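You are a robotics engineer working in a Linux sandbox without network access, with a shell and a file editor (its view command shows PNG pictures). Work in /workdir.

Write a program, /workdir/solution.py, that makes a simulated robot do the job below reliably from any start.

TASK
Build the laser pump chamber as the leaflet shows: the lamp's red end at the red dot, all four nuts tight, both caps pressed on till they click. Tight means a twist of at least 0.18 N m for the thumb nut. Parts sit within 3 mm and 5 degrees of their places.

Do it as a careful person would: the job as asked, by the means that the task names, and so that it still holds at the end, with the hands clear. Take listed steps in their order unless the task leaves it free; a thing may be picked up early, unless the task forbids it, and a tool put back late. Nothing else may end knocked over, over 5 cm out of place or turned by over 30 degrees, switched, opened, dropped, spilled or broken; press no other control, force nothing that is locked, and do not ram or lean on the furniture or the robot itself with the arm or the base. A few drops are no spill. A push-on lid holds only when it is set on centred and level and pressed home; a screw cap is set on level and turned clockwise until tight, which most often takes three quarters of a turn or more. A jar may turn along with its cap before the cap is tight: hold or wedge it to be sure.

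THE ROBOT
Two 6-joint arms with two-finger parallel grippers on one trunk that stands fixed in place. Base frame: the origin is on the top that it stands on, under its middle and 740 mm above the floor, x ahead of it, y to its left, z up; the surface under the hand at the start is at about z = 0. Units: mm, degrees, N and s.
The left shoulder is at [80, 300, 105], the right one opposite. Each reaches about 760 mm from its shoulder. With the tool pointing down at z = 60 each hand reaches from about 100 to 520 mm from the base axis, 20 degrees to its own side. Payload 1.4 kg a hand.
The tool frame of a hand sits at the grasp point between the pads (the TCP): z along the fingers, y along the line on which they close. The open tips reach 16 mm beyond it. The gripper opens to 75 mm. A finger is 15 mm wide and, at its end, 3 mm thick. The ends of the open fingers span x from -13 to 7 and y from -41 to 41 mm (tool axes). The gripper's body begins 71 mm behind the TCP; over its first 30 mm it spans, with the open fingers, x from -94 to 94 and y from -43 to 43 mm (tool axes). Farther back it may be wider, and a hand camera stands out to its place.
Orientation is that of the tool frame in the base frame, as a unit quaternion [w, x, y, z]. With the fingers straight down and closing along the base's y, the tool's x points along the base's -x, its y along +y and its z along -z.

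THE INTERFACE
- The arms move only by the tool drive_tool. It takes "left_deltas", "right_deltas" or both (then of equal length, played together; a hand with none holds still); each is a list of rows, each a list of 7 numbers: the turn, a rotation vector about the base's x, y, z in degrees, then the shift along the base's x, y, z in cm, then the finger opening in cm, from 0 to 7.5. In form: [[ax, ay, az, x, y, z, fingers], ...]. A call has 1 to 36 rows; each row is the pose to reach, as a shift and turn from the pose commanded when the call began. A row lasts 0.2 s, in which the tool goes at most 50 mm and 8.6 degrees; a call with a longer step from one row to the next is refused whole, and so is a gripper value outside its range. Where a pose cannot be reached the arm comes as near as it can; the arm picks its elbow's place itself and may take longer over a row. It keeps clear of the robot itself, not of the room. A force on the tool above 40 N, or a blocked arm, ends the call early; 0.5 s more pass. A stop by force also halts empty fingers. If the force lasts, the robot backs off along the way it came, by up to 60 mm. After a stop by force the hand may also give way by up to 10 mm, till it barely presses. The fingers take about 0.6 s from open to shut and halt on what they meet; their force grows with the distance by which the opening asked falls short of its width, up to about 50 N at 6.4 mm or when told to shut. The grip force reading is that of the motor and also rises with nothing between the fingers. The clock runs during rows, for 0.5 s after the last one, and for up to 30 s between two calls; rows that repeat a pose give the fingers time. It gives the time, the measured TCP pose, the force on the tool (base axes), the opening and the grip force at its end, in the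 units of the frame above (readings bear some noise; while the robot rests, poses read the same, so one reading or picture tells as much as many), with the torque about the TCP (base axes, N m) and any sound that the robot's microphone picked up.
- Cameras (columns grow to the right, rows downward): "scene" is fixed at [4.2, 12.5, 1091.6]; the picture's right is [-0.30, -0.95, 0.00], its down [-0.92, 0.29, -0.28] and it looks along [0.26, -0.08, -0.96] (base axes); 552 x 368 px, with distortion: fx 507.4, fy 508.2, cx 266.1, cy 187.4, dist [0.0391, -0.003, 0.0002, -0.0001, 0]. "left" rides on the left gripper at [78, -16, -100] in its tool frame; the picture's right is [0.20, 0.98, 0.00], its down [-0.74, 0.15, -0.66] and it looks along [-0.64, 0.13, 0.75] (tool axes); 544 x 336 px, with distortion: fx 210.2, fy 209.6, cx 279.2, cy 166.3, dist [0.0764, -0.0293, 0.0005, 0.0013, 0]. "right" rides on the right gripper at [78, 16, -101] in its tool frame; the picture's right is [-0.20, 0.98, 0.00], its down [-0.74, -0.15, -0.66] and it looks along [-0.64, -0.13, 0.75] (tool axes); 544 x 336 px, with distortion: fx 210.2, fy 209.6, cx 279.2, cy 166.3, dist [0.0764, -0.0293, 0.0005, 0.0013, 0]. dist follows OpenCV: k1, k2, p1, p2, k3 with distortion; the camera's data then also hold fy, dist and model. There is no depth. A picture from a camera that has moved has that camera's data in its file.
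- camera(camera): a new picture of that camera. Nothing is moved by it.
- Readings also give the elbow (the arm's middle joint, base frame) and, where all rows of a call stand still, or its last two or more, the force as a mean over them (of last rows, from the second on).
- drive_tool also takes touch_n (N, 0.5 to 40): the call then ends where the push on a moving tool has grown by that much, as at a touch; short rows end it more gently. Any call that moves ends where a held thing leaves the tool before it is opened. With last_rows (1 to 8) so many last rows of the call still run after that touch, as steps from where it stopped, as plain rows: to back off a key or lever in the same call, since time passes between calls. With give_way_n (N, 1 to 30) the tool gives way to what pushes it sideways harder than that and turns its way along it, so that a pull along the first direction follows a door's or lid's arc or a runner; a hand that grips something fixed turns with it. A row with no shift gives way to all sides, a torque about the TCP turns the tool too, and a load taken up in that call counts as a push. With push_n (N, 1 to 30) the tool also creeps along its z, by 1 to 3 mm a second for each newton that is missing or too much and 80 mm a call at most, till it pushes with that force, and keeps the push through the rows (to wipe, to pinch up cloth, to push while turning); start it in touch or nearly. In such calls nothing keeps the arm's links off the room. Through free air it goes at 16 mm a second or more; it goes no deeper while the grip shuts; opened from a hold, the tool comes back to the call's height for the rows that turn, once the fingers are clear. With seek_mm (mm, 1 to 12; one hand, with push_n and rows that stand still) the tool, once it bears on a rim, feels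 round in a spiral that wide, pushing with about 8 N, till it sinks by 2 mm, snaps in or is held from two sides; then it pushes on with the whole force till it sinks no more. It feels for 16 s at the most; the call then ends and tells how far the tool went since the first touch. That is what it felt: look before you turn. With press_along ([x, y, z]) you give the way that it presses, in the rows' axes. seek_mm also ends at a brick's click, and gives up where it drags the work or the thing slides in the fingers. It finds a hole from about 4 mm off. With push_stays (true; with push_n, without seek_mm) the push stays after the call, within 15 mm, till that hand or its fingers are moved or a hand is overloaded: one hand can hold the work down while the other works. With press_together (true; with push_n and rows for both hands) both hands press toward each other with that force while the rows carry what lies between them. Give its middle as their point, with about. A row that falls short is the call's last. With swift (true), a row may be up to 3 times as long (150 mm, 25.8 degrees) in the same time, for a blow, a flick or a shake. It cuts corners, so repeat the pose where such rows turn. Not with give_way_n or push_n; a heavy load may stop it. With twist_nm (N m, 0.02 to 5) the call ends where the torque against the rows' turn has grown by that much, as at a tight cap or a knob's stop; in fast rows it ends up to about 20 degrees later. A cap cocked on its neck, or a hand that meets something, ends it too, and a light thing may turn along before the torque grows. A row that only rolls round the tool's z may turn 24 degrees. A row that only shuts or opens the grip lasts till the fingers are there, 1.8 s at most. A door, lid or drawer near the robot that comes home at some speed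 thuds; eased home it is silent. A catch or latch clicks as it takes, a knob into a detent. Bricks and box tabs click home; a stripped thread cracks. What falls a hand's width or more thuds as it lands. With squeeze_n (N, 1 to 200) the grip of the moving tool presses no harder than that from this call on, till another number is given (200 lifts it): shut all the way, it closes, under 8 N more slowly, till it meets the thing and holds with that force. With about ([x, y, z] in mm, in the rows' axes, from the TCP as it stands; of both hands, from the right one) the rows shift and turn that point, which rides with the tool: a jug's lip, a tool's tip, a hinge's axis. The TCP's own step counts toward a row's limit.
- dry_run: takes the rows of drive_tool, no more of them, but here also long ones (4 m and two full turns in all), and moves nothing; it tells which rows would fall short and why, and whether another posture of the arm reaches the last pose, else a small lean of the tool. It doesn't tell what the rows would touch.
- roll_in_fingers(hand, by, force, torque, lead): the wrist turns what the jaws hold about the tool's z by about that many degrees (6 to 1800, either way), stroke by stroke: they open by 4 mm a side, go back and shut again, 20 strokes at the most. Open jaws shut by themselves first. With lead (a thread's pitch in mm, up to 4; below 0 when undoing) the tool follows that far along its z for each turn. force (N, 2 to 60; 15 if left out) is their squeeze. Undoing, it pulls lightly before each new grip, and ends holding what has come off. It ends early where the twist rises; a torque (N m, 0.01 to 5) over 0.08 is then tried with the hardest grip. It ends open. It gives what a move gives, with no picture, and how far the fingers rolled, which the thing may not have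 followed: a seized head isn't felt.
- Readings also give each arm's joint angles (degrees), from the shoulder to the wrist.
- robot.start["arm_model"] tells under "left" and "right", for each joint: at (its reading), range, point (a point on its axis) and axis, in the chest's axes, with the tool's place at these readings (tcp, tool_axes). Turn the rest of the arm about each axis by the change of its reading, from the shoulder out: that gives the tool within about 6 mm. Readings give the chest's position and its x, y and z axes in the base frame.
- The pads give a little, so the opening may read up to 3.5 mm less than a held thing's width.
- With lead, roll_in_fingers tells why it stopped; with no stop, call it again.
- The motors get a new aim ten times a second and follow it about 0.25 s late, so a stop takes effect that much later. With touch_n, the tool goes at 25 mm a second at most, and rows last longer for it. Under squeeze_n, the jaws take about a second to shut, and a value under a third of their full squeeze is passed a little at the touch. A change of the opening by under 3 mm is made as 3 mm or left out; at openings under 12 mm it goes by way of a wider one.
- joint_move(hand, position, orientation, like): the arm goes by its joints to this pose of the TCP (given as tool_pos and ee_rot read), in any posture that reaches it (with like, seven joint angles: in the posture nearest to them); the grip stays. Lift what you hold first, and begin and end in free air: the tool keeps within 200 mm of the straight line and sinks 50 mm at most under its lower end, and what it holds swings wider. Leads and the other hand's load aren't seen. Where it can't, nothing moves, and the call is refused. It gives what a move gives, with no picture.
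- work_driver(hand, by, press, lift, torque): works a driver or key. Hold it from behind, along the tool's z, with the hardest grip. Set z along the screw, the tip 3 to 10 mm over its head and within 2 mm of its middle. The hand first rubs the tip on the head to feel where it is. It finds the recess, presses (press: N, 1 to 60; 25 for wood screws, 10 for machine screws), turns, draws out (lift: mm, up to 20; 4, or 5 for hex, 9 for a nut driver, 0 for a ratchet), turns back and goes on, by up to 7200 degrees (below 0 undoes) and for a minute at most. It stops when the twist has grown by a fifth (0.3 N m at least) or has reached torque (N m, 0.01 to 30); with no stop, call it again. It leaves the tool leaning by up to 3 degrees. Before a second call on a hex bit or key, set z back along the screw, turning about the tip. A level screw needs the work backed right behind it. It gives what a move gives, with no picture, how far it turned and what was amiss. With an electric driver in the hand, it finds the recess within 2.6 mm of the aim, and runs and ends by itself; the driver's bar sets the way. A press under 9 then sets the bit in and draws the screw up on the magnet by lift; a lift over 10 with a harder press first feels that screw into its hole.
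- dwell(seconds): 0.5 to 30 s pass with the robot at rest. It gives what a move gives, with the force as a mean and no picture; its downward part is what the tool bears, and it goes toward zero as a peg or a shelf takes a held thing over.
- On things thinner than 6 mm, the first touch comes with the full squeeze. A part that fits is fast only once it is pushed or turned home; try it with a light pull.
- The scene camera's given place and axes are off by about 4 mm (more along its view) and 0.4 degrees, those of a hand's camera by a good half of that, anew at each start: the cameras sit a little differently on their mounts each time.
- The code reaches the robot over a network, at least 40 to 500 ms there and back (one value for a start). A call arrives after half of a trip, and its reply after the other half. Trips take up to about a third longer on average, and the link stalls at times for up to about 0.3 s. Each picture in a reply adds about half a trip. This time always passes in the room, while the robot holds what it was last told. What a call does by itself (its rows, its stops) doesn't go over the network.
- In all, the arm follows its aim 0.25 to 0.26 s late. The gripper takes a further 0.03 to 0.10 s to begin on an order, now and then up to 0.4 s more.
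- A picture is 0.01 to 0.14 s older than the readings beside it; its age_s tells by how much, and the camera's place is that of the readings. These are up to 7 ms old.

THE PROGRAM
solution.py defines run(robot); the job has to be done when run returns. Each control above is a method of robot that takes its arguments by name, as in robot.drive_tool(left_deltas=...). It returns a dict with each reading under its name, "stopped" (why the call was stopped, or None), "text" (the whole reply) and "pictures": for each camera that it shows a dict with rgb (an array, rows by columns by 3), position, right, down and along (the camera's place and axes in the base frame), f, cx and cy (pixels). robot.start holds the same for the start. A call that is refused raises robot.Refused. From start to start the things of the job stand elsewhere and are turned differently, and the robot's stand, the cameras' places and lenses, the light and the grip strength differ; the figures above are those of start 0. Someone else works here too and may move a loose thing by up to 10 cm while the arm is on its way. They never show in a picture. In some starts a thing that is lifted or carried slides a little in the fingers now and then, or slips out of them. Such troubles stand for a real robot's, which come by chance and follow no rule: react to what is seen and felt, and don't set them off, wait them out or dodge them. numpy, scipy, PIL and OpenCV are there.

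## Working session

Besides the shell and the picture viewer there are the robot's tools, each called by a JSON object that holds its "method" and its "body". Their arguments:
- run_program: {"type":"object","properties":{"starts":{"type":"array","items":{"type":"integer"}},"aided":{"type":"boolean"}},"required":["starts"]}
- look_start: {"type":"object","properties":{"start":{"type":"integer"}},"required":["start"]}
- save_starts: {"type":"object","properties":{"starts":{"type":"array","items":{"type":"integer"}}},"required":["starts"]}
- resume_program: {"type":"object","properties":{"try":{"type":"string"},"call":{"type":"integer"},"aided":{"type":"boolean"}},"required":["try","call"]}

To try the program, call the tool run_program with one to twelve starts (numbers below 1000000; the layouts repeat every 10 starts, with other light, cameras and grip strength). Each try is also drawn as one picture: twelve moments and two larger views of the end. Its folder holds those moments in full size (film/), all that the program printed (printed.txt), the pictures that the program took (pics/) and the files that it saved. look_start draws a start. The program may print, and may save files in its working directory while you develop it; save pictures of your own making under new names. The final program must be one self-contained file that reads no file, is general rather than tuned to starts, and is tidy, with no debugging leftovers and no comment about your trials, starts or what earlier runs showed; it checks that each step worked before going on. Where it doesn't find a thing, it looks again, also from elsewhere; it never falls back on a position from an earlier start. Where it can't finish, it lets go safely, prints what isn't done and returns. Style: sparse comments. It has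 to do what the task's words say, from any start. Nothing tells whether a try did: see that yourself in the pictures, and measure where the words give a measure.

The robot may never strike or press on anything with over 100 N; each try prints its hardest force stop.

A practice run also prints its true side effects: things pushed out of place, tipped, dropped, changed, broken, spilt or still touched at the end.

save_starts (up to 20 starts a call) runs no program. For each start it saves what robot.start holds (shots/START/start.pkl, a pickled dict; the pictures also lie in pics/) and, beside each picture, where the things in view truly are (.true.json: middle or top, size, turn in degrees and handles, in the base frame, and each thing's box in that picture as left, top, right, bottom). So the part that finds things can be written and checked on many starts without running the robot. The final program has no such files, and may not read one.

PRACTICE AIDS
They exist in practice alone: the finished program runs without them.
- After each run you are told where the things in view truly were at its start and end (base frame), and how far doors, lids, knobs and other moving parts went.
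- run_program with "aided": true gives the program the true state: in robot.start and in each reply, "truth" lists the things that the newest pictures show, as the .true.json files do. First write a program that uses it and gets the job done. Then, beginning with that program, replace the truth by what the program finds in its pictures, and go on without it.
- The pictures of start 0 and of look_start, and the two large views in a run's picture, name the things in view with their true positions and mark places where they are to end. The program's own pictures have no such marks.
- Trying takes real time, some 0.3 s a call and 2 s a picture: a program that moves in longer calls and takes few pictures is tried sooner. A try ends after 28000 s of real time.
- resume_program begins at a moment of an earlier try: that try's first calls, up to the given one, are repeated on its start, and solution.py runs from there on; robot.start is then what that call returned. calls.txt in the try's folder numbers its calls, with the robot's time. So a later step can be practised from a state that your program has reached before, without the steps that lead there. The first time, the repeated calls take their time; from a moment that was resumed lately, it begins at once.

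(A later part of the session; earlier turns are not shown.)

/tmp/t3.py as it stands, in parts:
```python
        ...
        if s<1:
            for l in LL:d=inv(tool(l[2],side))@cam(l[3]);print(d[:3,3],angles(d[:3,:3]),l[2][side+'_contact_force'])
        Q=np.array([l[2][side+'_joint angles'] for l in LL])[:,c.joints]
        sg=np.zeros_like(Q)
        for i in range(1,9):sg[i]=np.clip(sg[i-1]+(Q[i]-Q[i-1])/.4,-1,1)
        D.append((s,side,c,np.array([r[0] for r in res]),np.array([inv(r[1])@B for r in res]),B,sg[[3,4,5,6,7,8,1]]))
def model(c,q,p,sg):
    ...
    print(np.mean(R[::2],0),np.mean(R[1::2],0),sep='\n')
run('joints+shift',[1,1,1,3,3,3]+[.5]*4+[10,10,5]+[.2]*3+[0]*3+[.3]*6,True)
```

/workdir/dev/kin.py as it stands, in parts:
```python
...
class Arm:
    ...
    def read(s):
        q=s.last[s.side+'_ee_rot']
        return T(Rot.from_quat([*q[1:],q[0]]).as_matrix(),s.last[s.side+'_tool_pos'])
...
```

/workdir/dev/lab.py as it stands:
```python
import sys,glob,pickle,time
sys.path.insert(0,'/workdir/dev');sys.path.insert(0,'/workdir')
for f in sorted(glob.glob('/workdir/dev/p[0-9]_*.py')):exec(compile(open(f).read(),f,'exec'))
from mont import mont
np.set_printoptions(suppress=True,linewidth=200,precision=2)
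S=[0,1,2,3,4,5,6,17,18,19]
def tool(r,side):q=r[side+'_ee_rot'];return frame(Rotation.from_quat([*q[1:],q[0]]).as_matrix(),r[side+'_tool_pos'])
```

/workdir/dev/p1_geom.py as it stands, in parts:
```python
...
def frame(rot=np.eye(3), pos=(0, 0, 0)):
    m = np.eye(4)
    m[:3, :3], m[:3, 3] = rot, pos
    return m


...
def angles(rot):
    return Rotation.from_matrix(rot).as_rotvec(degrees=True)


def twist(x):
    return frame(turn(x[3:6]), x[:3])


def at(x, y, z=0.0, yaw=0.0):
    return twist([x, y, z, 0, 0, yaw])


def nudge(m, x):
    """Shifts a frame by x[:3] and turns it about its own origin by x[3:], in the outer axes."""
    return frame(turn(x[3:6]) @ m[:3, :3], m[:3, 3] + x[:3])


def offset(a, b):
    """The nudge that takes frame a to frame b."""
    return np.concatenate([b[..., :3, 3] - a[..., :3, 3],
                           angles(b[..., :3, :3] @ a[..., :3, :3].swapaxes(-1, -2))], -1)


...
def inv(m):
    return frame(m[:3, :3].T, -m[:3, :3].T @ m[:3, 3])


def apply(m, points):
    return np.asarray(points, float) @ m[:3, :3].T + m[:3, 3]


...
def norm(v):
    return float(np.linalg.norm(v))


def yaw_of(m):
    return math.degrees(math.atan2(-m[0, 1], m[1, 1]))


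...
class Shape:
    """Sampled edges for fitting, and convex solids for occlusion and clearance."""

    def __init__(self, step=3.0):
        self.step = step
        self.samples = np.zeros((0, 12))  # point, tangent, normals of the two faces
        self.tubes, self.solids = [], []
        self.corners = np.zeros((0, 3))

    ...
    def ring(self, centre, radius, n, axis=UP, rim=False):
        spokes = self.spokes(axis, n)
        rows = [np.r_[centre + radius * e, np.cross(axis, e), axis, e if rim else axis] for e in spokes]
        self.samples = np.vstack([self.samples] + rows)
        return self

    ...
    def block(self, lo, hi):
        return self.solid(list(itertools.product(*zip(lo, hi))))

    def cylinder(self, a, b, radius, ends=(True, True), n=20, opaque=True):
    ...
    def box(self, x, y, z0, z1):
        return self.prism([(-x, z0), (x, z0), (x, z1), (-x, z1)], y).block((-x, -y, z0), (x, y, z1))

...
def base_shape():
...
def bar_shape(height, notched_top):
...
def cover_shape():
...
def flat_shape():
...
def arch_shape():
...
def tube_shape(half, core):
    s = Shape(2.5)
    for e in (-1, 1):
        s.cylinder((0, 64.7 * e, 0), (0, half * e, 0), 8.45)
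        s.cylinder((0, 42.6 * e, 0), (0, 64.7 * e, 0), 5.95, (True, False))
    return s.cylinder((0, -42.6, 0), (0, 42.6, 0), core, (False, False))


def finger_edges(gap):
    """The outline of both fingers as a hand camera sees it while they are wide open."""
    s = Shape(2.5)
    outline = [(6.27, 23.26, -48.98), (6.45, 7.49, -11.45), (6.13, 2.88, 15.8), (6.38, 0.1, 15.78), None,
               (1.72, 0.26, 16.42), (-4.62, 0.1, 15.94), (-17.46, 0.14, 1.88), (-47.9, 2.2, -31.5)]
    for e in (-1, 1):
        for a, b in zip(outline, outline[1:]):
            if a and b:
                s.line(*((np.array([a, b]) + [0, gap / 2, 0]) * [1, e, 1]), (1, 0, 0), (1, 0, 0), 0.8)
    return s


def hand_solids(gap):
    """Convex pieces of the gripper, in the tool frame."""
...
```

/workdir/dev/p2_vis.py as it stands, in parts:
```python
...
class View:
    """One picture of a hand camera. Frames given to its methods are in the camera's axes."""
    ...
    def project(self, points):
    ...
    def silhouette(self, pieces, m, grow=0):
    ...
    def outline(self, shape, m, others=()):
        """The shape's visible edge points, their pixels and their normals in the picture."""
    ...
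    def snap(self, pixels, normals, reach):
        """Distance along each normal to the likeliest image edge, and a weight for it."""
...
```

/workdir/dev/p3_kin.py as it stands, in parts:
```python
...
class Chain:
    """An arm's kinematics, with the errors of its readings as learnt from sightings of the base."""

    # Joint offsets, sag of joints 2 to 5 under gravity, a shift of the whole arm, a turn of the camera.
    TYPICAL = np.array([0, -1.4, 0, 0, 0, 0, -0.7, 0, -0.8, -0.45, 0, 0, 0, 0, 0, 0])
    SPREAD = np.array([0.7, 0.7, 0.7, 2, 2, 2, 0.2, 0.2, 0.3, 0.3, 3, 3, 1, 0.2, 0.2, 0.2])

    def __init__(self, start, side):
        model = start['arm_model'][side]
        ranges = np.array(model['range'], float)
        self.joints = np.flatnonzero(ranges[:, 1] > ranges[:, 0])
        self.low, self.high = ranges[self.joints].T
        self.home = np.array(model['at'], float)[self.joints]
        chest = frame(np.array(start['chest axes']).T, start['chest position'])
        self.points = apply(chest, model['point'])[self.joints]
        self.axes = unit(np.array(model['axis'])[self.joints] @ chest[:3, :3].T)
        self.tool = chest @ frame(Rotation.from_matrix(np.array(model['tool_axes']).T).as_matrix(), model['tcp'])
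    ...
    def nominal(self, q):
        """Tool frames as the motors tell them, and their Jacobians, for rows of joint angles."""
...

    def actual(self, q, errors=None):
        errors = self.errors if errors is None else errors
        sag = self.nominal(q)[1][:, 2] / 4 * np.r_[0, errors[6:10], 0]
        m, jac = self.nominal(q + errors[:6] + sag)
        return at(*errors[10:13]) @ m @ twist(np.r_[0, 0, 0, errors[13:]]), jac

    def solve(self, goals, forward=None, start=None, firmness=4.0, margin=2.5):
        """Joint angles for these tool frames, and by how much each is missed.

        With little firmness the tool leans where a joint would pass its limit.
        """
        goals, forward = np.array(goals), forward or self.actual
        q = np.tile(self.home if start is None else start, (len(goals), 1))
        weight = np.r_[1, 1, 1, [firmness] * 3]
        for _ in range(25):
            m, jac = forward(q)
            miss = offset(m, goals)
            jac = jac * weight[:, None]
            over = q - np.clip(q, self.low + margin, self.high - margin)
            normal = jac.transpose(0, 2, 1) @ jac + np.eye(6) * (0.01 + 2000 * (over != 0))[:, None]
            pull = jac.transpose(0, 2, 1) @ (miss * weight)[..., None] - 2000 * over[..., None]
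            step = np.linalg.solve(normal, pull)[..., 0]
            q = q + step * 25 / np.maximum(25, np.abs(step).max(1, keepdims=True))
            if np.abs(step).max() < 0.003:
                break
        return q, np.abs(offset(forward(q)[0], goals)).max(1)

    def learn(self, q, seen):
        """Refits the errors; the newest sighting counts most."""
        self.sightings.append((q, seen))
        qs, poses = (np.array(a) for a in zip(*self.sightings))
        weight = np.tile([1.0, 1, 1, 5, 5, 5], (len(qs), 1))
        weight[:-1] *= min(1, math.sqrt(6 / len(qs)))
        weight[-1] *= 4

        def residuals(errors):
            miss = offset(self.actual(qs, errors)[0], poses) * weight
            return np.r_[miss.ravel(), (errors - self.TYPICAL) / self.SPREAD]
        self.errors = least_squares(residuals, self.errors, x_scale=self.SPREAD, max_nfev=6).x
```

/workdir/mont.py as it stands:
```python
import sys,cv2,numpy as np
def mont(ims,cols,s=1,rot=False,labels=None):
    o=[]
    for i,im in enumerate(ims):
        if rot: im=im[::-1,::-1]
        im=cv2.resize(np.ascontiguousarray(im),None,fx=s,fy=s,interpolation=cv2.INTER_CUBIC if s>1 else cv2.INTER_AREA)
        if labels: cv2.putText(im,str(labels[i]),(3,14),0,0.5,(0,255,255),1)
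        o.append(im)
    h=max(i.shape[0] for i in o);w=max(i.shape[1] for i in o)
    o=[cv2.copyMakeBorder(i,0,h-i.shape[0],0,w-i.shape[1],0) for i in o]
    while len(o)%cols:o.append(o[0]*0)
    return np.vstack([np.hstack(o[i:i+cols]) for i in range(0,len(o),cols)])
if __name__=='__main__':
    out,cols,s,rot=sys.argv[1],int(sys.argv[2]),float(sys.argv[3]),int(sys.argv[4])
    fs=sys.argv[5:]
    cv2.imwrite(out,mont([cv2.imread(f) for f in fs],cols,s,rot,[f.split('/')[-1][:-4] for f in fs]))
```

```bash
cd /workdir && cat >> dev/lab.py <<'E'
def cam(p):return frame(Rotation.from_matrix(np.array([p['right'],p['down'],p['along']]).T).as_matrix(),p['position'])
def draw(v,items,sc=2,col=(255,255,0)):
    im=cv2.resize(v.image.clip(0,255).astype(np.uint8),None,fx=sc,fy=sc,interpolation=cv2.INTER_CUBIC)
    for i,(sh,m,f) in enumerate(items):
        if f:
            p,px,n=v.outline(sh,m,[o[:2] for o in items[:i]+items[i+1:]])
            if len(p)==0:continue
            e,w=v.snap(px,n,2)
            for a,ee,ww in zip(px,e,w):
                c=(0,255,0) if ww>.4 and abs(ee)<.6 else (255,0,0) if ww>.4 else (0,120,255)
                cv2.circle(im,tuple(int(t) for t in ((a+.5)*sc-.5).round()),0 if sc<3 else 1,c,-1)
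    return im[...,::-1]
E
cat > /tmp/t5.py <<'E'
exec(open('/workdir/dev/lab.py').read())
cal=pickle.load(open('/tmp/cal2.pkl','rb'));base=base_shape();ims=[]
for s,side in [(5,'left')]:
    st,log=pickle.load(open(f'runs/005_start{s}/log.pkl','rb'))
    M,res,e,B=cal[s,side]
    d=inv(tool(st,side))@cam(st['pictures'][side]);print(d[:3,3],angles(d[:3,:3]),st['pictures'][side].keys(),st['pictures'][side]['position'],st['pictures'][side]['right'])
    LL=[l for l in log if l[1]==side and l[0]=='base']+[l for l in log if l[1]==side and l[0]=='table'][1:3]
    for k in (0,2,4,6):
        l=LL[k];v=View(l[3]);v.free&=~v.silhouette(hand_solids(75),inv(M),3)
        ims.append(draw(v,[(base,inv(res[k][1]@M)@B,True)],2)[:420])
cv2.imwrite('v/a.png',mont(ims,2,1,True))
E
python3 /tmp/t5.py
```

```text
[  76.82  -16.41 -101.14] [-34.42 -27.91  74.68] dict_keys(['position', 'right', 'down', 'along', 'f', 'cx', 'cy', 'fy', 'dist', 'model', 'age_s', 'rgb']) [321.5 280.7 219.1] [-0.2   0.98 -0.  ]
```

View /workdir/v/a.png

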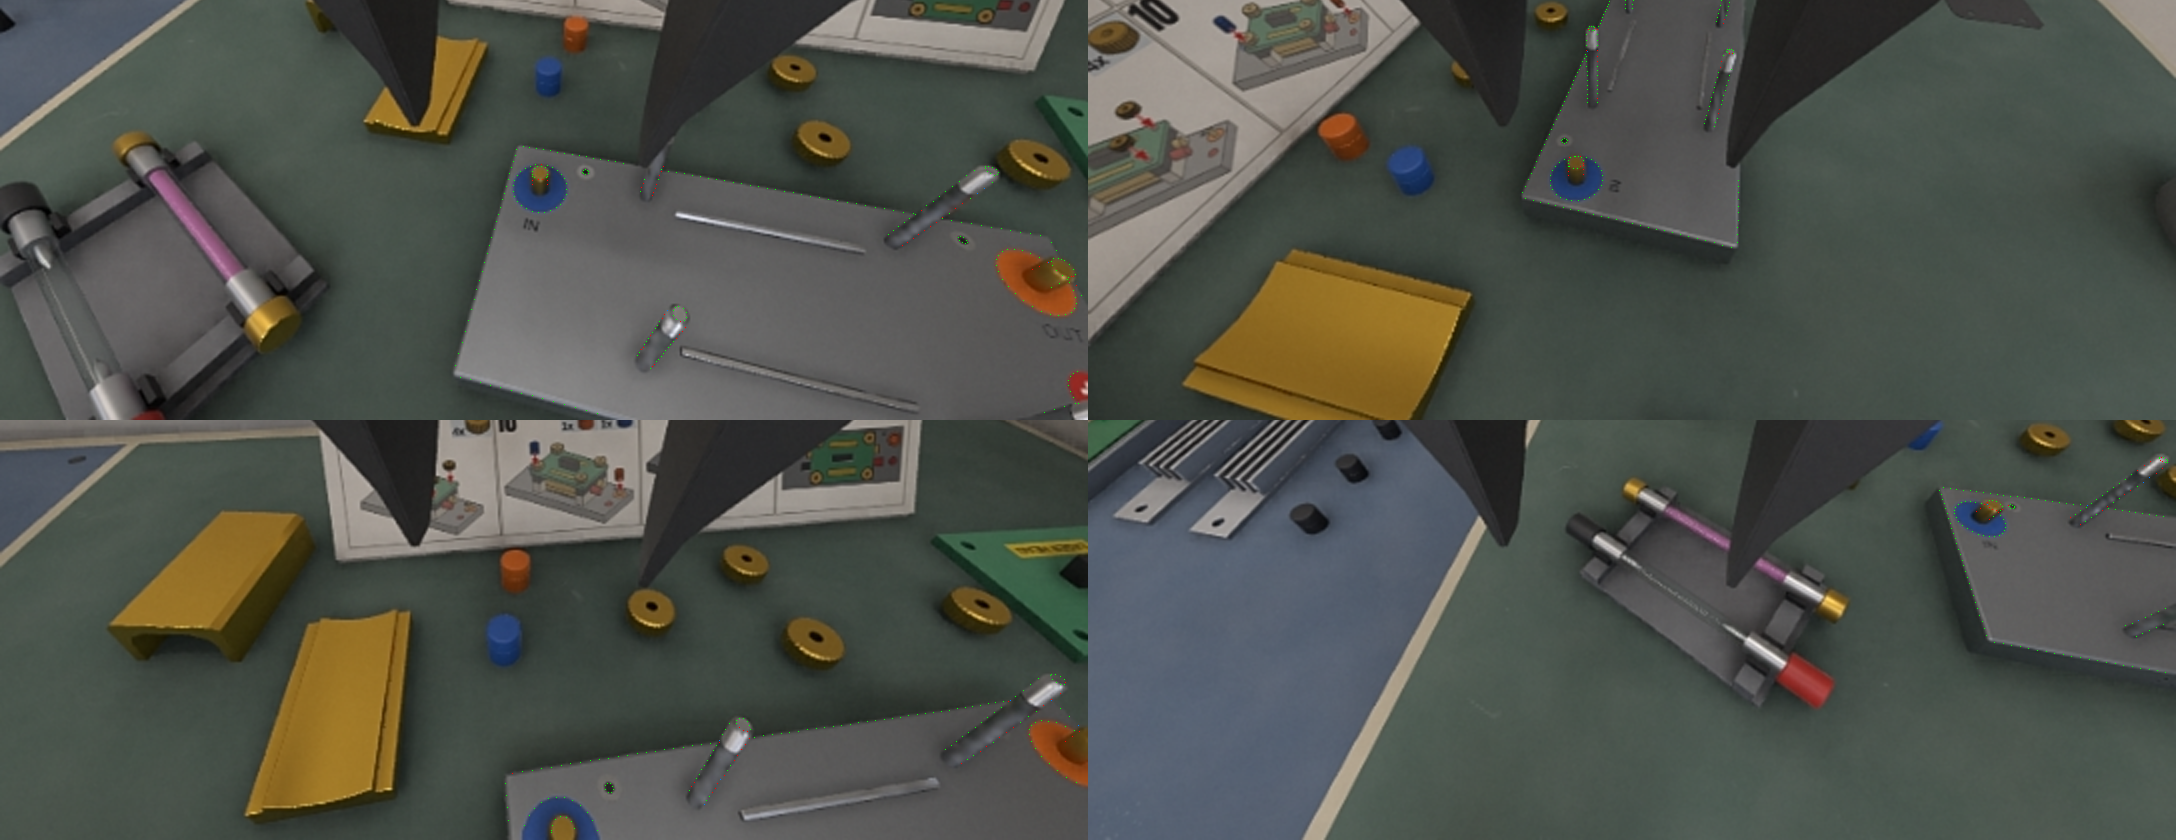

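```bash
cd /workdir && cat > /tmp/t6.py <<'E'
exec(open('/workdir/dev/lab.py').read())
cal=pickle.load(open('/tmp/cal2.pkl','rb'));base=base_shape();ims=[]
for s in S:
  st,log=pickle.load(open(f'runs/005_start{s}/log.pkl','rb'))
  for side in ('right','left'):
    M,res,e,B=cal[s,side]
    LL=[l for l in log if l[1]==side and l[0]=='base']+[l for l in log if l[1]==side and l[0]=='table'][1:3]
    V=[];P=[]
    for k in range(7):
        v=View(LL[k][3]);v.free&=~v.silhouette(hand_solids(75),inv(M),3);V.append(v);P.append(inv(res[k][1]@M)@B)
    f0,c0,d0=v.focal.copy(),v.centre.copy(),v.dist.copy()
    def setk(v,k):v.focal=f0*(1+k[0]/100)*[1,1+k[4]/100];v.centre=c0+k[1:3];v.dist=d0+[k[3]/100,0,0,0,0]
    x=np.zeros(5+42);sh=[]
    for it in range(5):
        obs=[]
        for i,v in enumerate(V):
            setk(v,x);p,px,n=v.outline(base,P[i]@twist(x[5+6*i:11+6*i]));e,w=v.snap(px,n,2);obs.append((p,px+n*e[:,None],n,w))
        def r(x):
            o=[]
            for i,v in enumerate(V):
                setk(v,x);p,t,n,w=obs[i];o.append(((v.project(apply(P[i]@twist(x[5+6*i:11+6*i]),p))-t)*n).sum(1)*np.sqrt(w))
            return np.concatenate(o+[x[:5]/20])
        sh.append(np.median(np.abs(r(x))));x=least_squares(r,x,loss='cauchy',f_scale=.4,max_nfev=6).x
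    print(s,side,f0,c0,d0[:2].round(3),'df%,dcx,dcy,dk1%,asp',x[:5],round(sh[0],3),round(sh[-1],3))
E
python3 /tmp/t6.py
```

```text
0 right [210.2 209.6] [279.2 166.3] [ 0.08 -0.03] df%,dcx,dcy,dk1%,asp [ 0.11  0.1   0.27 -0.14 -0.04] 0.139 0.142
0 left [210.2 209.6] [279.2 166.3] [ 0.08 -0.03] df%,dcx,dcy,dk1%,asp [ 0.83  0.92  2.25 -0.12  0.01] 0.239 0.225
1 right [210.2 209.6] [279.2 166.3] [ 0.08 -0.03] df%,dcx,dcy,dk1%,asp [ 0.82  1.17  2.67 -0.26 -0.2 ] 0.171 0.145
1 left [210.2 209.6] [279.2 166.3] [ 0.08 -0.03] df%,dcx,dcy,dk1%,asp [ 0.52  0.75  2.59 -0.    0.15] 0.207 0.199
2 right [210.2 209.6] [279.2 166.3] [ 0.08 -0.03] df%,dcx,dcy,dk1%,asp [ 0.42  0.55  1.29 -0.15 -0.07] 0.149 0.133
2 left [210.2 209.6] [279.2 166.3] [ 0.08 -0.03] df%,dcx,dcy,dk1%,asp [ 0.52  0.34  1.75 -0.   -0.1 ] 0.156 0.158
3 right [210.2 209.6] [279.2 166.3] [ 0.08 -0.03] df%,dcx,dcy,dk1%,asp [ 0.4  -0.13  0.45 -0.21 -0.05] 0.157 0.158
3 left [210.2 209.6] [279.2 166.3] [ 0.08 -0.03] df%,dcx,dcy,dk1%,asp [ 0.3   0.49  1.13 -0.01 -0.08] 0.148 0.144
4 right [210.2 209.6] [279.2 166.3] [ 0.08 -0.03] df%,dcx,dcy,dk1%,asp [ 0.57  0.74  1.02 -0.05 -0.08] 0.125 0.113
4 left [210.2 209.6] [279.2 166.3] [ 0.08 -0.03] df%,dcx,dcy,dk1%,asp [ 0.5   0.6   1.25 -0.1   0.09] 0.141 0.139
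5 right [210.2 209.6] [279.2 166.3] [ 0.08 -0.03] df%,dcx,dcy,dk1%,asp [ 0.64  0.55  1.58 -0.25 -0.12] 0.149 0.141
5 left [210.2 209.6] [279.2 166.3] [ 0.08 -0.03] df%,dcx,dcy,dk1%,asp [ 0.17  0.61  1.66 -0.11  0.03] 0.14 0.135
6 right [210.2 209.6] [279.2 166.3] [ 0.08 -0.03] df%,dcx,dcy,dk1%,asp [ 0.36 -0.12  0.87 -0.18 -0.17] 0.166 0.166
6 left [210.2 209.6] [279.2 166.3] [ 0.08 -0.03] df%,dcx,dcy,dk1%,asp [ 0.82  0.67  2.79 -0.12 -0.32] 0.189 0.188
17 right [210.2 209.6] [279.2 166.3] [ 0.08 -0.03] df%,dcx,dcy,dk1%,asp [ 0.7  -0.03  1.14 -0.1  -0.05] 0.169 0.168
17 left [210.2 209.6] [279.2 166.3] [ 0.08 -0.03] df%,dcx,dcy,dk1%,asp [ 0.56  0.2   2.51 -0.05 -0.33] 0.17 0.171
18 right [210.2 209.6] [279.2 166.3] [ 0.08 -0.03] df%,dcx,dcy,dk1%,asp [ 0.08  0.08 -0.25 -0.05  0.09] 0.134 0.133
18 left [210.2 209.6] [279.2 166.3] [ 0.08 -0.03] df%,dcx,dcy,dk1%,asp [ 0.19  0.37  0.57 -0.04 -0.12] 0.145 0.148
19 right [210.2 209.6] [279.2 166.3] [ 0.08 -0.03] df%,dcx,dcy,dk1%,asp [ 0.45  0.01  0.67 -0.12 -0.1 ] 0.16 0.159
19 left [210.2 209.6] [279.2 166.3] [ 0.08 -0.03] df%,dcx,dcy,dk1%,asp [ 0.55  0.44  1.93 -0.28 -0.28] 0.153 0.146
```

```bash
cd /workdir && python3 - <<'E'
s=open('/tmp/t3.py').read()
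s=s.replace("""        if s<1:
            for l in LL:d=inv(tool(l[2],side))@cam(l[3]);print(d[:3,3],angles(d[:3,:3]),l[2][side+'_contact_force'])
""","""        m0=inv(tool(st,side))@cam(st['pictures'][side])
        qq=np.array([c.solve([cam(LL[i][3])@inv(m0)],c.nominal,r[0],margin=-5)[0][0] for i,r in zip([3,4,5,6,7,8,1],res)])
        if s<1:print(qq-np.array([r[0] for r in res]))
""").replace("np.array([r[0] for r in res]),np.array([inv","qq,np.array([inv")
s=s.replace("+[.3]*6,True)","+[.3]*6)\nrun('nobacklash',[1,1,1,3,3,3]+[.5]*4+[10,10,5]+[.2]*3+[0]*3+[0]*6)")
open('/tmp/t3.py','w').write(s)
E
python3 /tmp/t3.py
```

```text
[[ 0.04 -0.03  0.08 -0.06 -0.04 -0.01]
 [-0.02 -0.15  0.19 -0.17  0.1  -0.09]
 [-0.07 -0.22  0.26  0.02 -0.18 -0.05]
 [ 0.   -0.28  0.41 -0.19 -0.06 -0.09]
 [-0.01 -0.27  0.5  -0.31 -0.04 -0.02]
 [-0.05 -0.09  0.19 -0.12 -0.02 -0.04]
 [ 0.08 -0.07 -0.03  0.04 -0.02 -0.04]]
[[-0.05  0.03 -0.01 -0.05 -0.09  0.03]
 [ 0.08  0.18 -0.3   0.16 -0.01  0.08]
 [-0.34  0.26 -0.39  0.15 -0.24 -0.25]
 [-0.21 -0.02  0.06 -0.15 -0.19 -0.16]
 [-0.12  0.14 -0.17  0.01 -0.15 -0.11]
 [-0.02 -0.16  0.21 -0.2  -0.    0.06]
 [-0.05  0.1  -0.09  0.   -0.07 -0.07]]
joints+shift [0.39 0.45 0.44 0.24 0.32 0.13]
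  mean [-0.12 -0.02 -0.24 -0.03  0.5  -0.52 -0.36 -0.39 -0.34 -0.26  1.59  1.33  0.28  0.02 -0.15 -0.   -0.13 -0.08 -0.05 -0.04 -0.08 -0.04] 
  sd [0.38 0.84 0.39 2.02 0.91 1.72 0.2  0.15 0.27 0.45 0.97 2.18 0.8  0.11 0.07 0.09 0.04 0.04 0.05 0.07 0.06 0.03]
[[-0.11  0.29 -0.46 -0.08 -0.05  0.07]
 [-0.19 -0.38 -0.    0.03 -0.22  0.01]
 [-0.2   0.19  0.   -0.23 -0.19 -0.05]
 [ 0.12 -0.1  -0.1  -0.26 -0.06 -0.  ]
 [-0.06 -0.13  0.56 -0.09 -0.42  0.02]
 [-0.12 -0.54 -0.19 -0.1   0.05 -0.01]
 [ 0.56  0.66  0.2   0.21  0.08 -0.03]]
[[ 0.17 -0.04 -0.34  0.15 -0.18  0.01]
 [-0.17  0.34 -0.07  0.08 -0.14  0.1 ]
 [ 0.04 -0.25 -0.56  0.01 -0.49  0.  ]
 [-0.04  0.51 -0.37  0.25 -0.27  0.1 ]
 [-0.15 -0.48  0.68  0.11 -0.34  0.04]
 [-0.03  0.29  0.13  0.13 -0.18  0.07]
 [ 0.19 -0.36  0.54 -0.56  0.57 -0.3 ]]
nobacklash [0.83 0.68 0.62 0.24 0.37 0.17]
  mean [ 0.2  -0.49 -0.52  0.65  0.6  -0.26 -0.49 -0.27 -0.4   0.05  2.79  1.19  0.42  0.01 -0.08 -0.05] 
  sd [0.36 0.87 0.42 1.99 0.93 1.71 0.22 0.11 0.26 0.49 0.83 1.5  0.74 0.16 0.07 0.17]
[[-0.99  0.6  -0.17 -0.08 -0.01  0.12]
 [-0.51  0.05 -0.21 -0.05 -0.26  0.17]
 [ 0.11 -0.12 -0.25 -0.2  -0.18 -0.2 ]
 [ 0.44 -0.46  0.17 -0.21 -0.09 -0.06]
 [-0.38  0.38  0.72  0.   -0.55  0.19]
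 [ 0.85 -0.96 -0.72 -0.17 -0.02 -0.07]
 [ 0.49  0.51  0.46  0.21  0.1  -0.1 ]]
[[-0.85 -0.53 -0.03  0.1  -0.18 -0.06]
 [-0.9  -0.09 -0.43  0.21 -0.21 -0.11]
 [ 0.82  0.11 -0.88 -0.06 -0.53  0.18]
 [ 0.54  0.83 -0.09  0.14 -0.33  0.19]
 [-1.02 -1.2   1.04  0.02 -0.43 -0.18]
 [ 1.31  0.94 -0.5   0.22 -0.28  0.17]
 [ 0.1  -0.05  0.91 -0.58  0.64 -0.2 ]]
```

```bash
cd /workdir
python3 - <<'E'
s=open('/workdir/dev/p3_kin.py').read()
a=s.index('    # Joint offsets');b=s.index('    def __init__')
s=s[:a]+'''    # Joint offsets, sag of joints 2 to 5 under gravity, a shift of the whole arm, a turn of the camera.
    TYPICAL = np.array([0, -0.5, -0.45, 0.3, 0, 0, -0.5, -0.3, -0.45, -0.2, 0, 0, 0.3, 0, -0.1, 0])
    SPREAD = np.array([0.4, 0.5, 0.3, 2.5, 2, 2, 0.15, 0.12, 0.2, 0.2, 2, 2.5, 0.8, 0.15, 0.15, 0.1])
    PLAY = np.array([0.13, 0.08, 0.04, 0.06, 0.07, 0.05])

'''+s[b:]
a=s.index('    def actual');b=s.index('    def solve')
s=s[:a]+'''    def actual(self, q, errors=None):
        errors = self.errors if errors is None else errors
        q = np.vstack([self.home, q])
        sag = self.nominal(q)[1][:, 2] / 4 * np.r_[0, errors[6:10], 0]
        m, jac = self.nominal(q + errors[:6] + sag)
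        m[:, :3, 3] += self.tool[:3, 3] - m[0, :3, 3] + errors[10:13]
        return m[1:] @ twist(np.r_[0, 0, 0, errors[13:]]), jac[1:]

'''+s[b:]
a=s.index('    def learn')
s=s[:a]+'''    def learn(self, q, seen, base, slack=1e-3):
        """Refits the errors to the base as seen in the tool frame; the newest sighting counts most.

        With slack, the base's own place is fitted too. Returns that place.
        """
        self.sightings.append((q, seen))
        qs, poses = (np.array(a) for a in zip(*self.sightings))
        weight = np.tile([1.5, 1.5, 1.5, 3, 3, 4], (len(qs), 1))
        weight[:-1] *= min(1, math.sqrt(8 / len(qs)))
        weight[-1] *= 1 if slack > 1 else 3
        spread = np.r_[self.SPREAD, slack, slack, slack]

        def residuals(x):
            place = nudge(base, [x[16], x[17], 0, 0, 0, x[18]])
            miss = offset(self.actual(qs, x[:16])[0] @ poses, place) * weight
            return np.r_[miss.ravel(), (x - np.r_[self.TYPICAL, 0, 0, 0]) / spread]
        x = least_squares(residuals, np.r_[self.errors, 0, 0, 0], x_scale=spread, max_nfev=8).x
        self.errors = x[:16]
        return nudge(base, [x[16], x[17], 0, 0, 0, x[18]])
'''
open('/workdir/dev/p3_kin.py','w').write(s)
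s=open('/workdir/dev/p1_geom.py').read()
s=s.replace('''def finger_edges(gap):''','''def nut_shape():
    s = Shape(2).cylinder((0, 0, 4), (0, 0, 14.6), 12.8, n=28).ring((0, 0, 15), 3.2, 12)
    return s.cylinder((0, 0, 0), (0, 0, 4), 6.5, (False, False))


def cap_shape():
    return Shape(2).cylinder((0, 0, 0), (0, 0, 22), 8.9, n=24)


def rest_shape():
    s = Shape(4).box(45, 65, 0, 8)
    for e in (-1, 1):
        s.block((-45, 48 * e, 0), (45, 60 * e, 20))
    return s


def finger_edges(gap):''')
open('/workdir/dev/p1_geom.py','w').write(s)
E
cat > /tmp/t7.py <<'E'
exec(open('/workdir/dev/lab.py').read())
cal=pickle.load(open('/tmp/cal2.pkl','rb'));base=base_shape();out=[]
SH={'tube saddle':(bar_shape(24,True),90),'tube clamp':(bar_shape(18,False),90),'flat reflector':(flat_shape(),-90),'arched reflector':(arch_shape(),-90),'laser rod':(tube_shape(76,3.3),90),'arc lamp':(tube_shape(86,5),90),'chamber cover':(cover_shape(),90),'thumb nut':(nut_shape(),0),'blue port cap':(cap_shape(),0),'orange port cap':(cap_shape(),0),'tube rest':(rest_shape(),90)}
for s in S:
  st,log=pickle.load(open(f'runs/005_start{s}/log.pkl','rb'))
  for side in ('right','left'):
    M,res,e,B=cal[s,side];c=Chain(st,side);LL=[l for l in log if l[1]==side]
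    eff=c.home.copy();Q=[]
    for l in LL:
        q=c.solve([tool(l[2],side)],c.nominal,np.array(l[2][side+'_joint angles'])[c.joints],margin=-5)[0][0];eff=np.clip(eff,q-c.PLAY,q+c.PLAY);Q.append(eff)
    if side=='right':Bw=B
    pe=[]
    for r,i in zip(res[:6],range(3,9)):
        pe.append(norm(offset(c.actual([Q[i]])[0][0]@inv(r[1])@B,Bw)[:3]))
        Bw=c.learn(Q[i],inv(r[1])@B,Bw,50 if side=='right' else 1e-3)
    print(s,side,Bw[:3,3],round(yaw_of(Bw),2),np.array(pe).round(1),c.errors.round(1))
    for l,q in zip(LL,Q):
        if l[0]=='gap':continue
        v=View(l[3]);v.pose=c.actual([q])[0][0]@M;v.free&=~v.silhouette(hand_solids(75),inv(M),3)
        T=[(t['name'],at(*t['centre'][:2],20 if t['name'] in('laser rod','arc lamp') else 0,t['yaw']+SH[t['name']][1])) for t in l[3]['truth'] if t['name'] in SH]
        out.append((s,side,l[3]['rgb'],v.pose,v.free,T,Bw,{k:l[3][k] for k in ('f','fy','cx','cy','dist')}))
pickle.dump(out,open('/tmp/views.pkl','wb'))
ims=[]
for o in [out[i] for i in (0,1,7,9,12,14)]:
    v=View(dict(o[7],rgb=o[2]));v.pose,v.free=o[3],o[4]
    ims.append(draw(v,[(SH[n][0],inv(v.pose)@m,True) for n,m in o[5]]+[(base,inv(v.pose)@o[6],True)],2)[:500])
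cv2.imwrite('v/a.png',mont(ims,2,1,True))
E
python3 /tmp/t7.py
```

```text
0 right [335.83   2.38  20.2 ] -0.66 [6.9 0.9 1.5 1.6 0.9 0.6] [-0.  -0.5 -0.4  0.7  1.9 -1.5 -0.5 -0.3 -0.4 -0.3  0.  -0.   0.4 -0.  -0.2 -0. ]
0 left [335.83   2.38  20.2 ] -0.66 [21.5  1.   1.5  0.7  1.1  0.9] [ 0.2 -0.9 -0.4  5.1  0.2 -1.9 -0.4 -0.3 -0.5 -0.3  2.9  3.   1.8 -0.  -0.3  0. ]
1 right [333.29 -48.89  20.2 ] -0.0 [6.6 0.7 1.4 0.5 0.7 0.6] [-0.  -0.6 -0.5 -1.7  0.2 -1.9 -0.5 -0.3 -0.4 -0.2  0.  -0.  -0.2  0.  -0.1  0. ]
1 left [333.29 -48.89  20.2 ] -0.0 [10.2  0.5  2.3  1.4  1.8  0.7] [-0.2 -0.8 -0.6 -1.9 -0.4 -0.5 -0.4 -0.3 -0.4 -0.3 -0.5  0.4  0.1 -0.1 -0.2 -0. ]
2 right [334.41 -47.5   20.2 ] -0.39 [6.8 1.5 1.6 1.2 0.3 0.4] [-0.  -0.6 -0.5  0.2  1.8 -3.1 -0.4 -0.3 -0.5 -0.2  0.   0.   1.2  0.  -0.1 -0. ]
2 left [334.41 -47.5   20.2 ] -0.39 [8.1 0.9 1.1 1.  2.  1.3] [ 0.2 -0.5 -0.4 -2.7  1.1 -1.1 -0.5 -0.3 -0.3 -0.2  1.4  2.8 -1.1 -0.1 -0.1 -0. ]
3 right [331.26   0.64  20.2 ] 0.37 [4.9 1.2 1.2 0.9 0.9 0.3] [-0.  -0.5 -0.4  1.4 -0.8 -0.2 -0.4 -0.3 -0.4 -0.2  0.  -0.   1.1  0.  -0.1  0. ]
3 left [331.26   0.64  20.2 ] 0.37 [11.7  0.7  1.1  1.7  1.6  1. ] [ 0.  -0.6 -0.4  2.8  0.8  0.8 -0.5 -0.3 -0.5 -0.2 -3.1  1.3 -0.2 -0.  -0.1  0. ]
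4 right [333.47 -49.83  20.2 ] -0.04 [11.   1.6  0.9  0.6  1.1  0.6] [-0.  -0.8 -0.4 -2.6  0.2 -2.3 -0.5 -0.3 -0.4 -0.2  0.  -0.  -0.8  0.1 -0.1  0. ]
4 left [333.47 -49.83  20.2 ] -0.04 [8.1 0.8 0.9 0.4 1.3 0.9] [ 0.  -0.5 -0.4  2.1  0.4  1.5 -0.4 -0.3 -0.4 -0.2  0.2  0.5  0.6 -0.1 -0.  -0. ]
5 right [333.27 -49.99  20.2 ] 0.1 [4.  0.6 0.9 0.4 0.9 0.3] [-0.  -0.6 -0.4  1.3  0.2  1.  -0.4 -0.3 -0.5 -0.2  0.  -0.   0.2 -0.  -0.1 -0. ]
5 left [333.27 -49.99  20.2 ] 0.1 [9.  0.7 1.4 1.1 2.  1. ] [ 0.1 -0.7 -0.4  1.9  1.2  0.7 -0.4 -0.3 -0.5 -0.3 -0.6  0.7 -0.5 -0.  -0.1 -0. ]
6 right [335.14   0.61  20.2 ] -0.25 [6.  0.9 1.8 1.1 1.3 0.9] [-0.  -0.5 -0.5  0.9  1.   1.5 -0.5 -0.3 -0.5 -0.2  0.  -0.  -0.4 -0.  -0.1 -0. ]
6 left [335.14   0.61  20.2 ] -0.25 [16.4  1.1  0.8  0.4  1.9  0.8] [ 0.3 -0.9 -0.4  3.7  1.2 -0.4 -0.4 -0.3 -0.5 -0.3  1.3  1.9  1.4 -0.1 -0.2  0. ]
17 right [332.36   0.82  20.2 ] 0.09 [8.2 1.4 2.8 0.4 0.7 0.3] [-0.  -0.5 -0.4  1.6  0.2  3.3 -0.5 -0.3 -0.5 -0.2  0.   0.   0.5 -0.1 -0.1  0. ]
17 left [332.36   0.82  20.2 ] 0.09 [7.3 0.8 0.9 0.7 1.3 0.5] [-0.2 -0.7 -0.5 -1.5 -0.4  1.8 -0.5 -0.3 -0.4 -0.2 -1.1  1.2  0.2 -0.1 -0.1 -0. ]
18 right [337.     2.51  20.2 ] -0.98 [8.2 1.  0.8 0.4 0.9 0.5] [-0.  -0.4 -0.4  0.2  2.7 -0.1 -0.5 -0.3 -0.4 -0.2  0.  -0.   0.2  0.  -0.1  0. ]
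18 left [337.     2.51  20.2 ] -0.98 [11.2  0.9  1.3  1.6  2.2  1.6] [ 0.6 -0.7 -0.3 -0.1  2.   1.7 -0.4 -0.2 -0.2 -0.2  5.   3.1  0.1 -0.  -0.1  0. ]
19 right [331.9    0.66  20.2 ] 0.23 [8.5 1.2 1.  1.  1.3 1.3] [ 0.  -0.3 -0.4  2.2 -0.1 -2.4 -0.5 -0.3 -0.4 -0.2  0.  -0.  -0.5 -0.  -0.  -0. ]
19 left [331.9    0.66  20.2 ] 0.23 [5.8 2.1 1.6 1.2 1.2 0.9] [ 0.1 -0.9 -0.4 -0.7  0.1 -2.5 -0.5 -0.3 -0.4 -0.2 -1.2  0.8 -0.2 -0.1 -0.1 -0. ]
```

View /workdir/v/a.png

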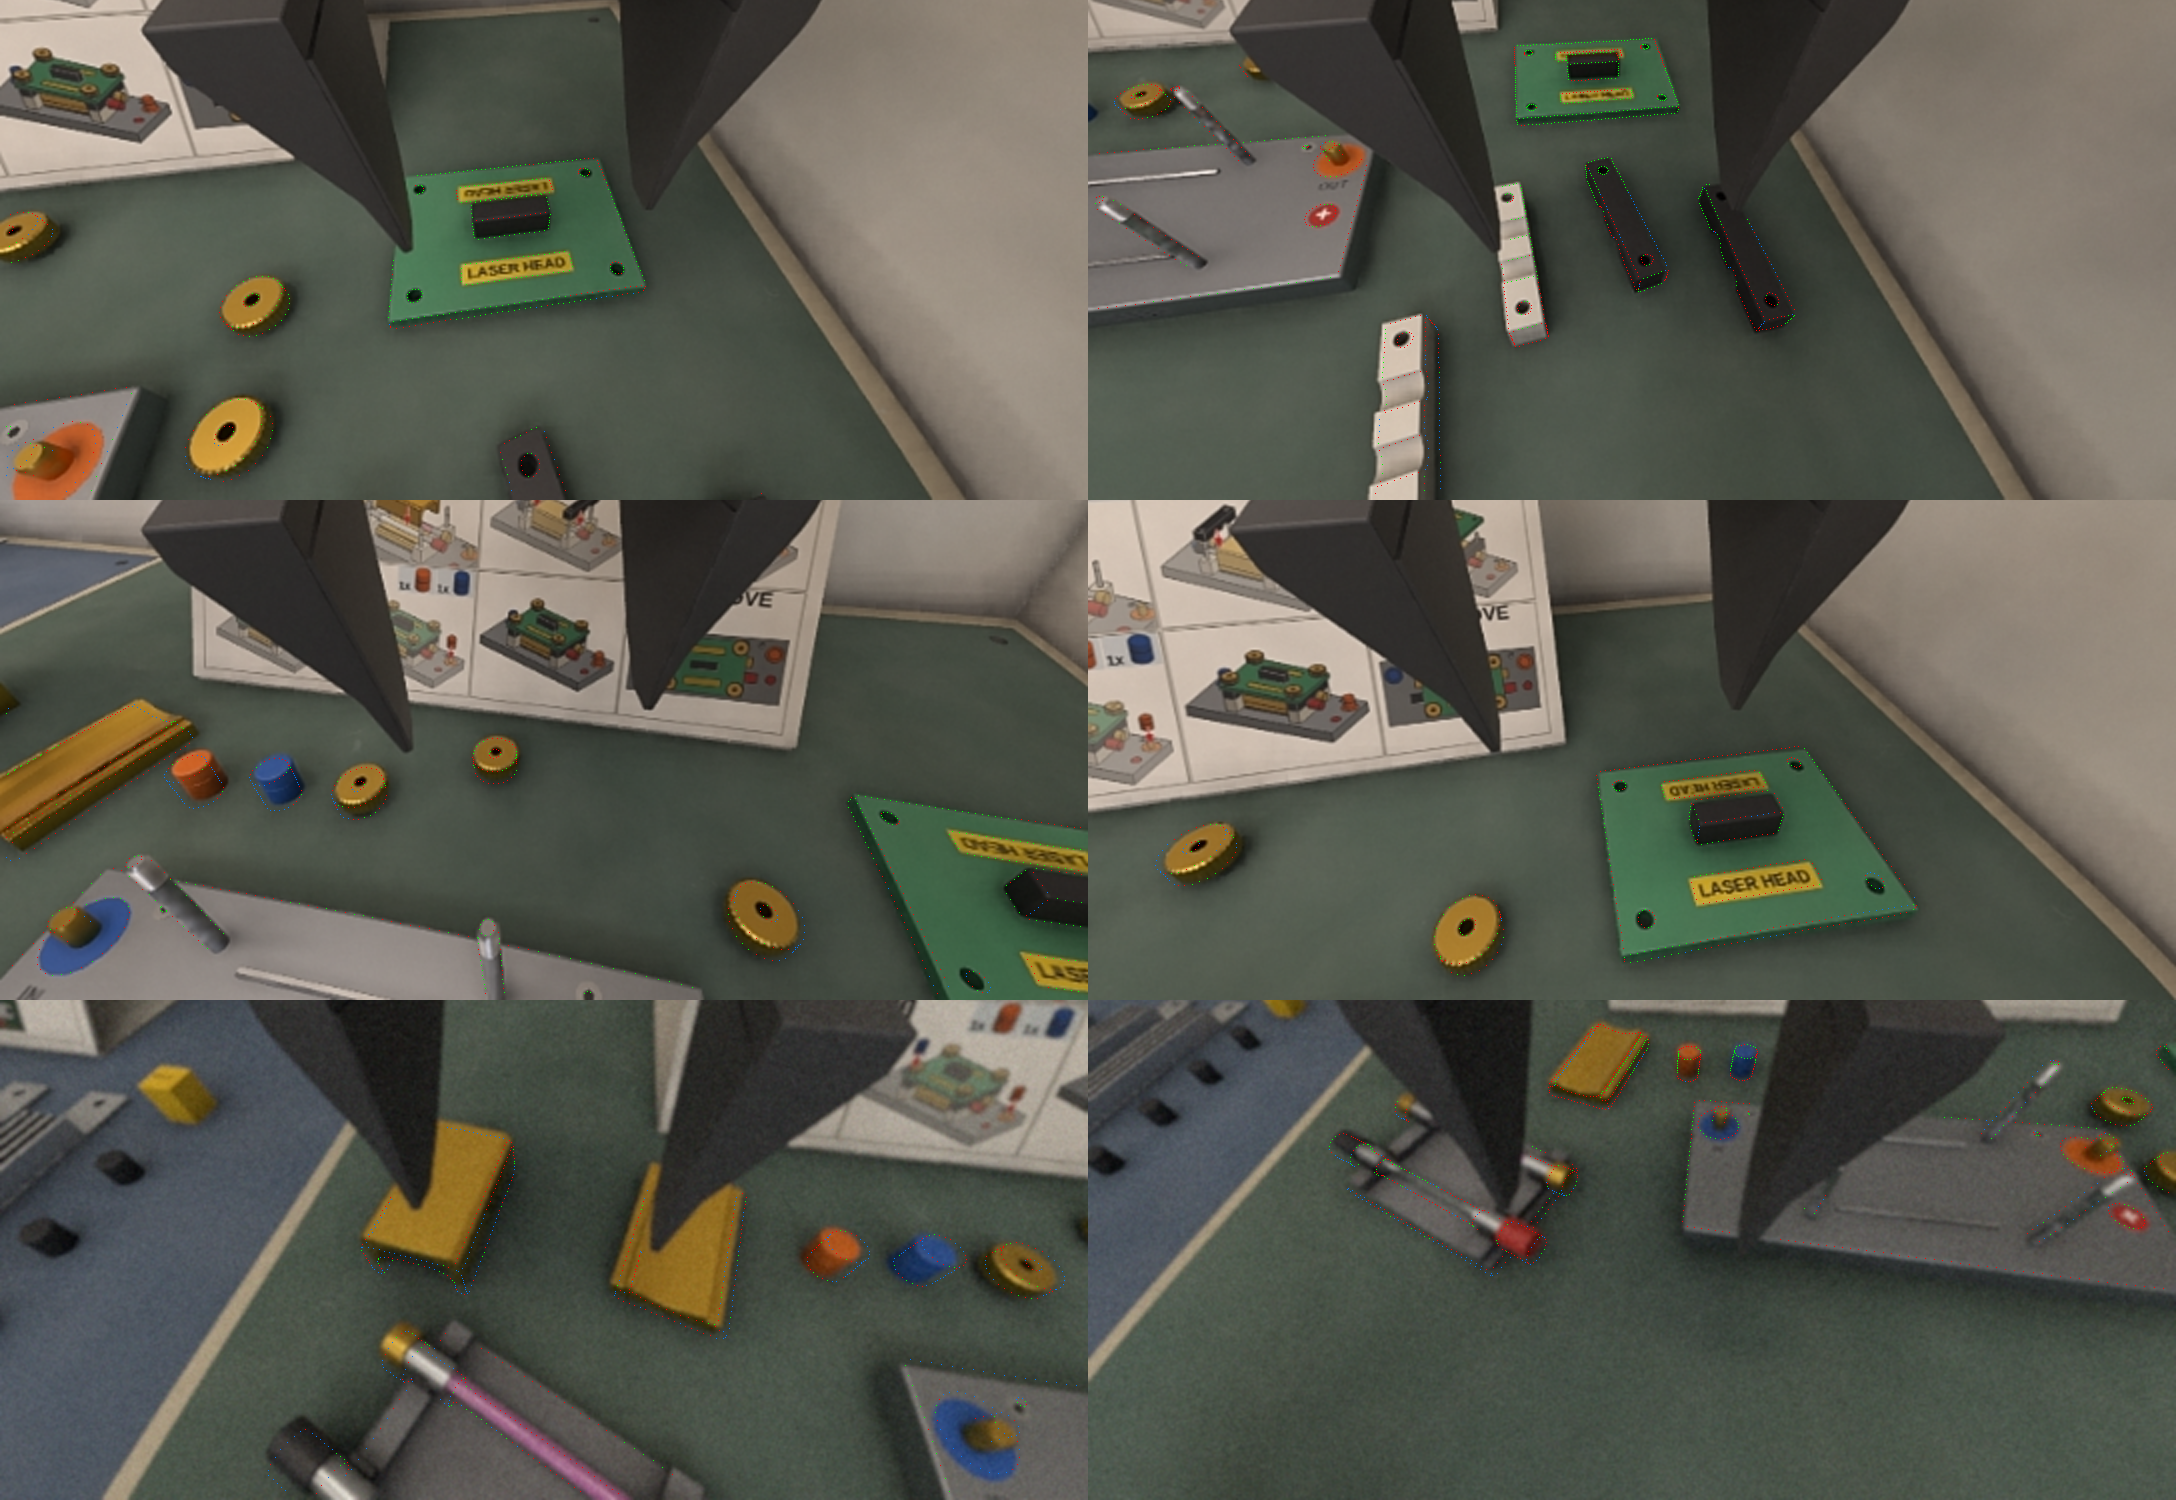

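```bash
cd /workdir && cat > /tmp/t8.py <<'E'
exec(open('/workdir/dev/lab.py').read())
V=pickle.load(open('/tmp/views.pkl','rb'))
def B(lo,hi):return [np.array(list(itertools.product(*zip(lo,hi))),float)]
P={'white':('tube saddle',B((-44,-7,2),(44,7,16))),'black':('tube clamp',B((-44,-7,6),(44,7,17))),'flat':('flat reflector',B((-25,-42,1),(25,42,9))),'arch':('arched reflector',B((-25,-42,5),(25,42,28))),'pink':('laser rod',B((-1,-38,-1),(1,38,1))),'lamp+':('arc lamp',B((-5,68,-4),(5,83,4))),'lamp-':('arc lamp',B((-5,-68,-4),(5,-83,4))),'green':('chamber cover',B((-44,38,7),(44,48,7))),'label':('chamber cover',B((-24,-28,8),(-32,28,8))),'nut':('thumb nut',B((-8,-8,6),(8,8,14))),'blue':('blue port cap',B((-4,-4,3),(4,4,20))),'orange':('orange port cap',B((-4,-4,3),(4,4,20))),'rest':('tube rest',B((-10,-30,8),(10,30,8))),'plate':('base',B((-20,-90,0),(20,90,0)))}
D={k:[] for k in P};D['table']=[];D['hand']=[];TB={}
for s,side,rgb,pose,free,T,Bw,k in V:
    v=View(dict(k,rgb=rgb));v.pose=pose;v.free=free
    im=np.log(cv2.GaussianBlur(v.image,(0,0),.8)+4)
    m=v.silhouette(B((150,-420,0),(510,370,0)),inv(pose))&free
    t=np.median(im[m],0);TB.setdefault((s,side),[]).append(np.exp(t))
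    f=im-t;F=np.dstack([f.mean(2),f[...,0]-f[...,1],f[...,2]-f[...,1]]);occ=np.zeros_like(m)
    for n,p in T+[('base',Bw)]:
        occ|=v.silhouette(B((-50,-70,-20),(50,70,30)) if n!='base' else B((-60,-130,-20),(60,130,60)),inv(pose)@p)
        for c,(name,pc) in P.items():
            if name==n:
                mm=v.silhouette(pc,inv(pose)@p)&free
                if mm.sum()>30:D[c].append(np.percentile(F[mm],[15,50,85],axis=0))
    if (m&~occ).sum()>100:D['table'].append(np.percentile(F[m&~occ],[2,50,98],axis=0))
for k in list(TB)[::3]:print(k,np.array(TB[k])[:6].round().astype(int).tolist())
for c,d in D.items():
    if d:
        d=np.array(d);print(f'{c:7}',len(d),' | '.join(' '.join(f'{x:5.2f}' for x in (np.percentile(d[:,0,j],15),*np.percentile(d[:,1,j],[8,50,92]),np.percentile(d[:,2,j],85))) for j in range(3)))
E
python3 /tmp/t8.py
```

```text
(0, 'right') [[82, 91, 77], [77, 85, 73], [84, 92, 80], [87, 94, 80], [88, 95, 83], [85, 92, 80]]
(1, 'left') [[75, 87, 77], [82, 94, 86], [87, 100, 92], [84, 90, 84], [87, 98, 88], [84, 94, 85]]
(3, 'right') [[82, 95, 85], [88, 101, 92], [90, 101, 93], [83, 95, 85], [79, 90, 82], [92, 103, 94]]
(4, 'left') [[75, 85, 77], [80, 91, 86], [77, 87, 82], [87, 91, 86], [73, 83, 77], [83, 94, 86]]
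(6, 'right') [[74, 89, 83], [77, 91, 85], [76, 90, 85], [72, 84, 78], [81, 95, 89], [75, 88, 83]]
(17, 'left') [[71, 84, 76], [80, 93, 91], [77, 91, 89], [74, 86, 82], [73, 85, 82], [74, 86, 85]]
(19, 'right') [[70, 81, 69], [80, 91, 80], [79, 89, 79], [82, 92, 81], [78, 87, 77], [85, 94, 83]]
white   172 -0.08  0.10  0.35  0.85  0.93 |  0.11  0.12  0.15  0.18  0.18 |  0.01  0.01  0.05  0.07  0.07
black   176 -1.34 -1.12 -0.76 -0.32 -0.35 |  0.06  0.09  0.14  0.18  0.19 |  0.05  0.07  0.10  0.14  0.15
flat    182 -0.79 -0.17  0.09  0.20  0.24 |  0.22  0.33  0.39  0.41  0.43 | -1.10 -0.95 -0.90 -0.83 -0.62
arch    115 -0.94 -0.66  0.08  0.26  0.29 |  0.13  0.26  0.36  0.40  0.40 | -1.22 -1.02 -0.86 -0.74 -0.39
pink    78  0.06  0.23  0.43  0.58  0.65 |  0.22  0.29  0.48  0.53  0.55 |  0.18  0.24  0.35  0.42  0.44
lamp+   56 -0.79 -0.56 -0.32  0.05  0.43 |  0.00  0.06  0.12  0.14  0.15 |  0.03  0.06  0.09  0.11  0.14
lamp-   61 -0.91 -0.60 -0.24 -0.05  0.11 |  0.80  0.97  1.10  1.20  1.30 | -0.07 -0.03  0.01  0.03  0.07
green   134 -0.06 -0.07  0.04  0.20  0.17 | -0.40 -0.39 -0.34 -0.28 -0.26 | -0.20 -0.20 -0.17 -0.12 -0.12
label   98 -0.16  0.05  0.12  0.25  0.37 |  0.12  0.20  0.27  0.36  0.37 | -1.11 -0.98 -0.87 -0.72 -0.59
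nut     605 -0.88 -0.20 -0.05  0.23  0.21 |  0.25  0.31  0.37  0.45  0.42 | -0.98 -0.81 -0.75 -0.67 -0.51
blue    149 -0.79 -0.55 -0.31  0.07  0.14 | -0.59 -0.52 -0.40 -0.32 -0.25 |  0.59  0.64  0.68  0.74  0.76
orange  149 -0.78 -0.56 -0.35  0.09  0.17 |  0.65  0.73  0.79  0.82  0.83 | -0.92 -0.83 -0.75 -0.66 -0.46
rest    82  0.09  0.06  0.24  0.30  0.31 |  0.10  0.08  0.14  0.15  0.15 |  0.08  0.09  0.10  0.13  0.13
plate   163  0.08  0.10  0.28  0.51  0.54 |  0.10  0.09  0.13  0.15  0.15 |  0.07  0.08  0.10  0.14  0.13
table   233 -0.30 -0.10  0.00  0.08  0.16 | -0.06 -0.05 -0.01  0.04  0.04 | -0.02 -0.01  0.02  0.07  0.08
```

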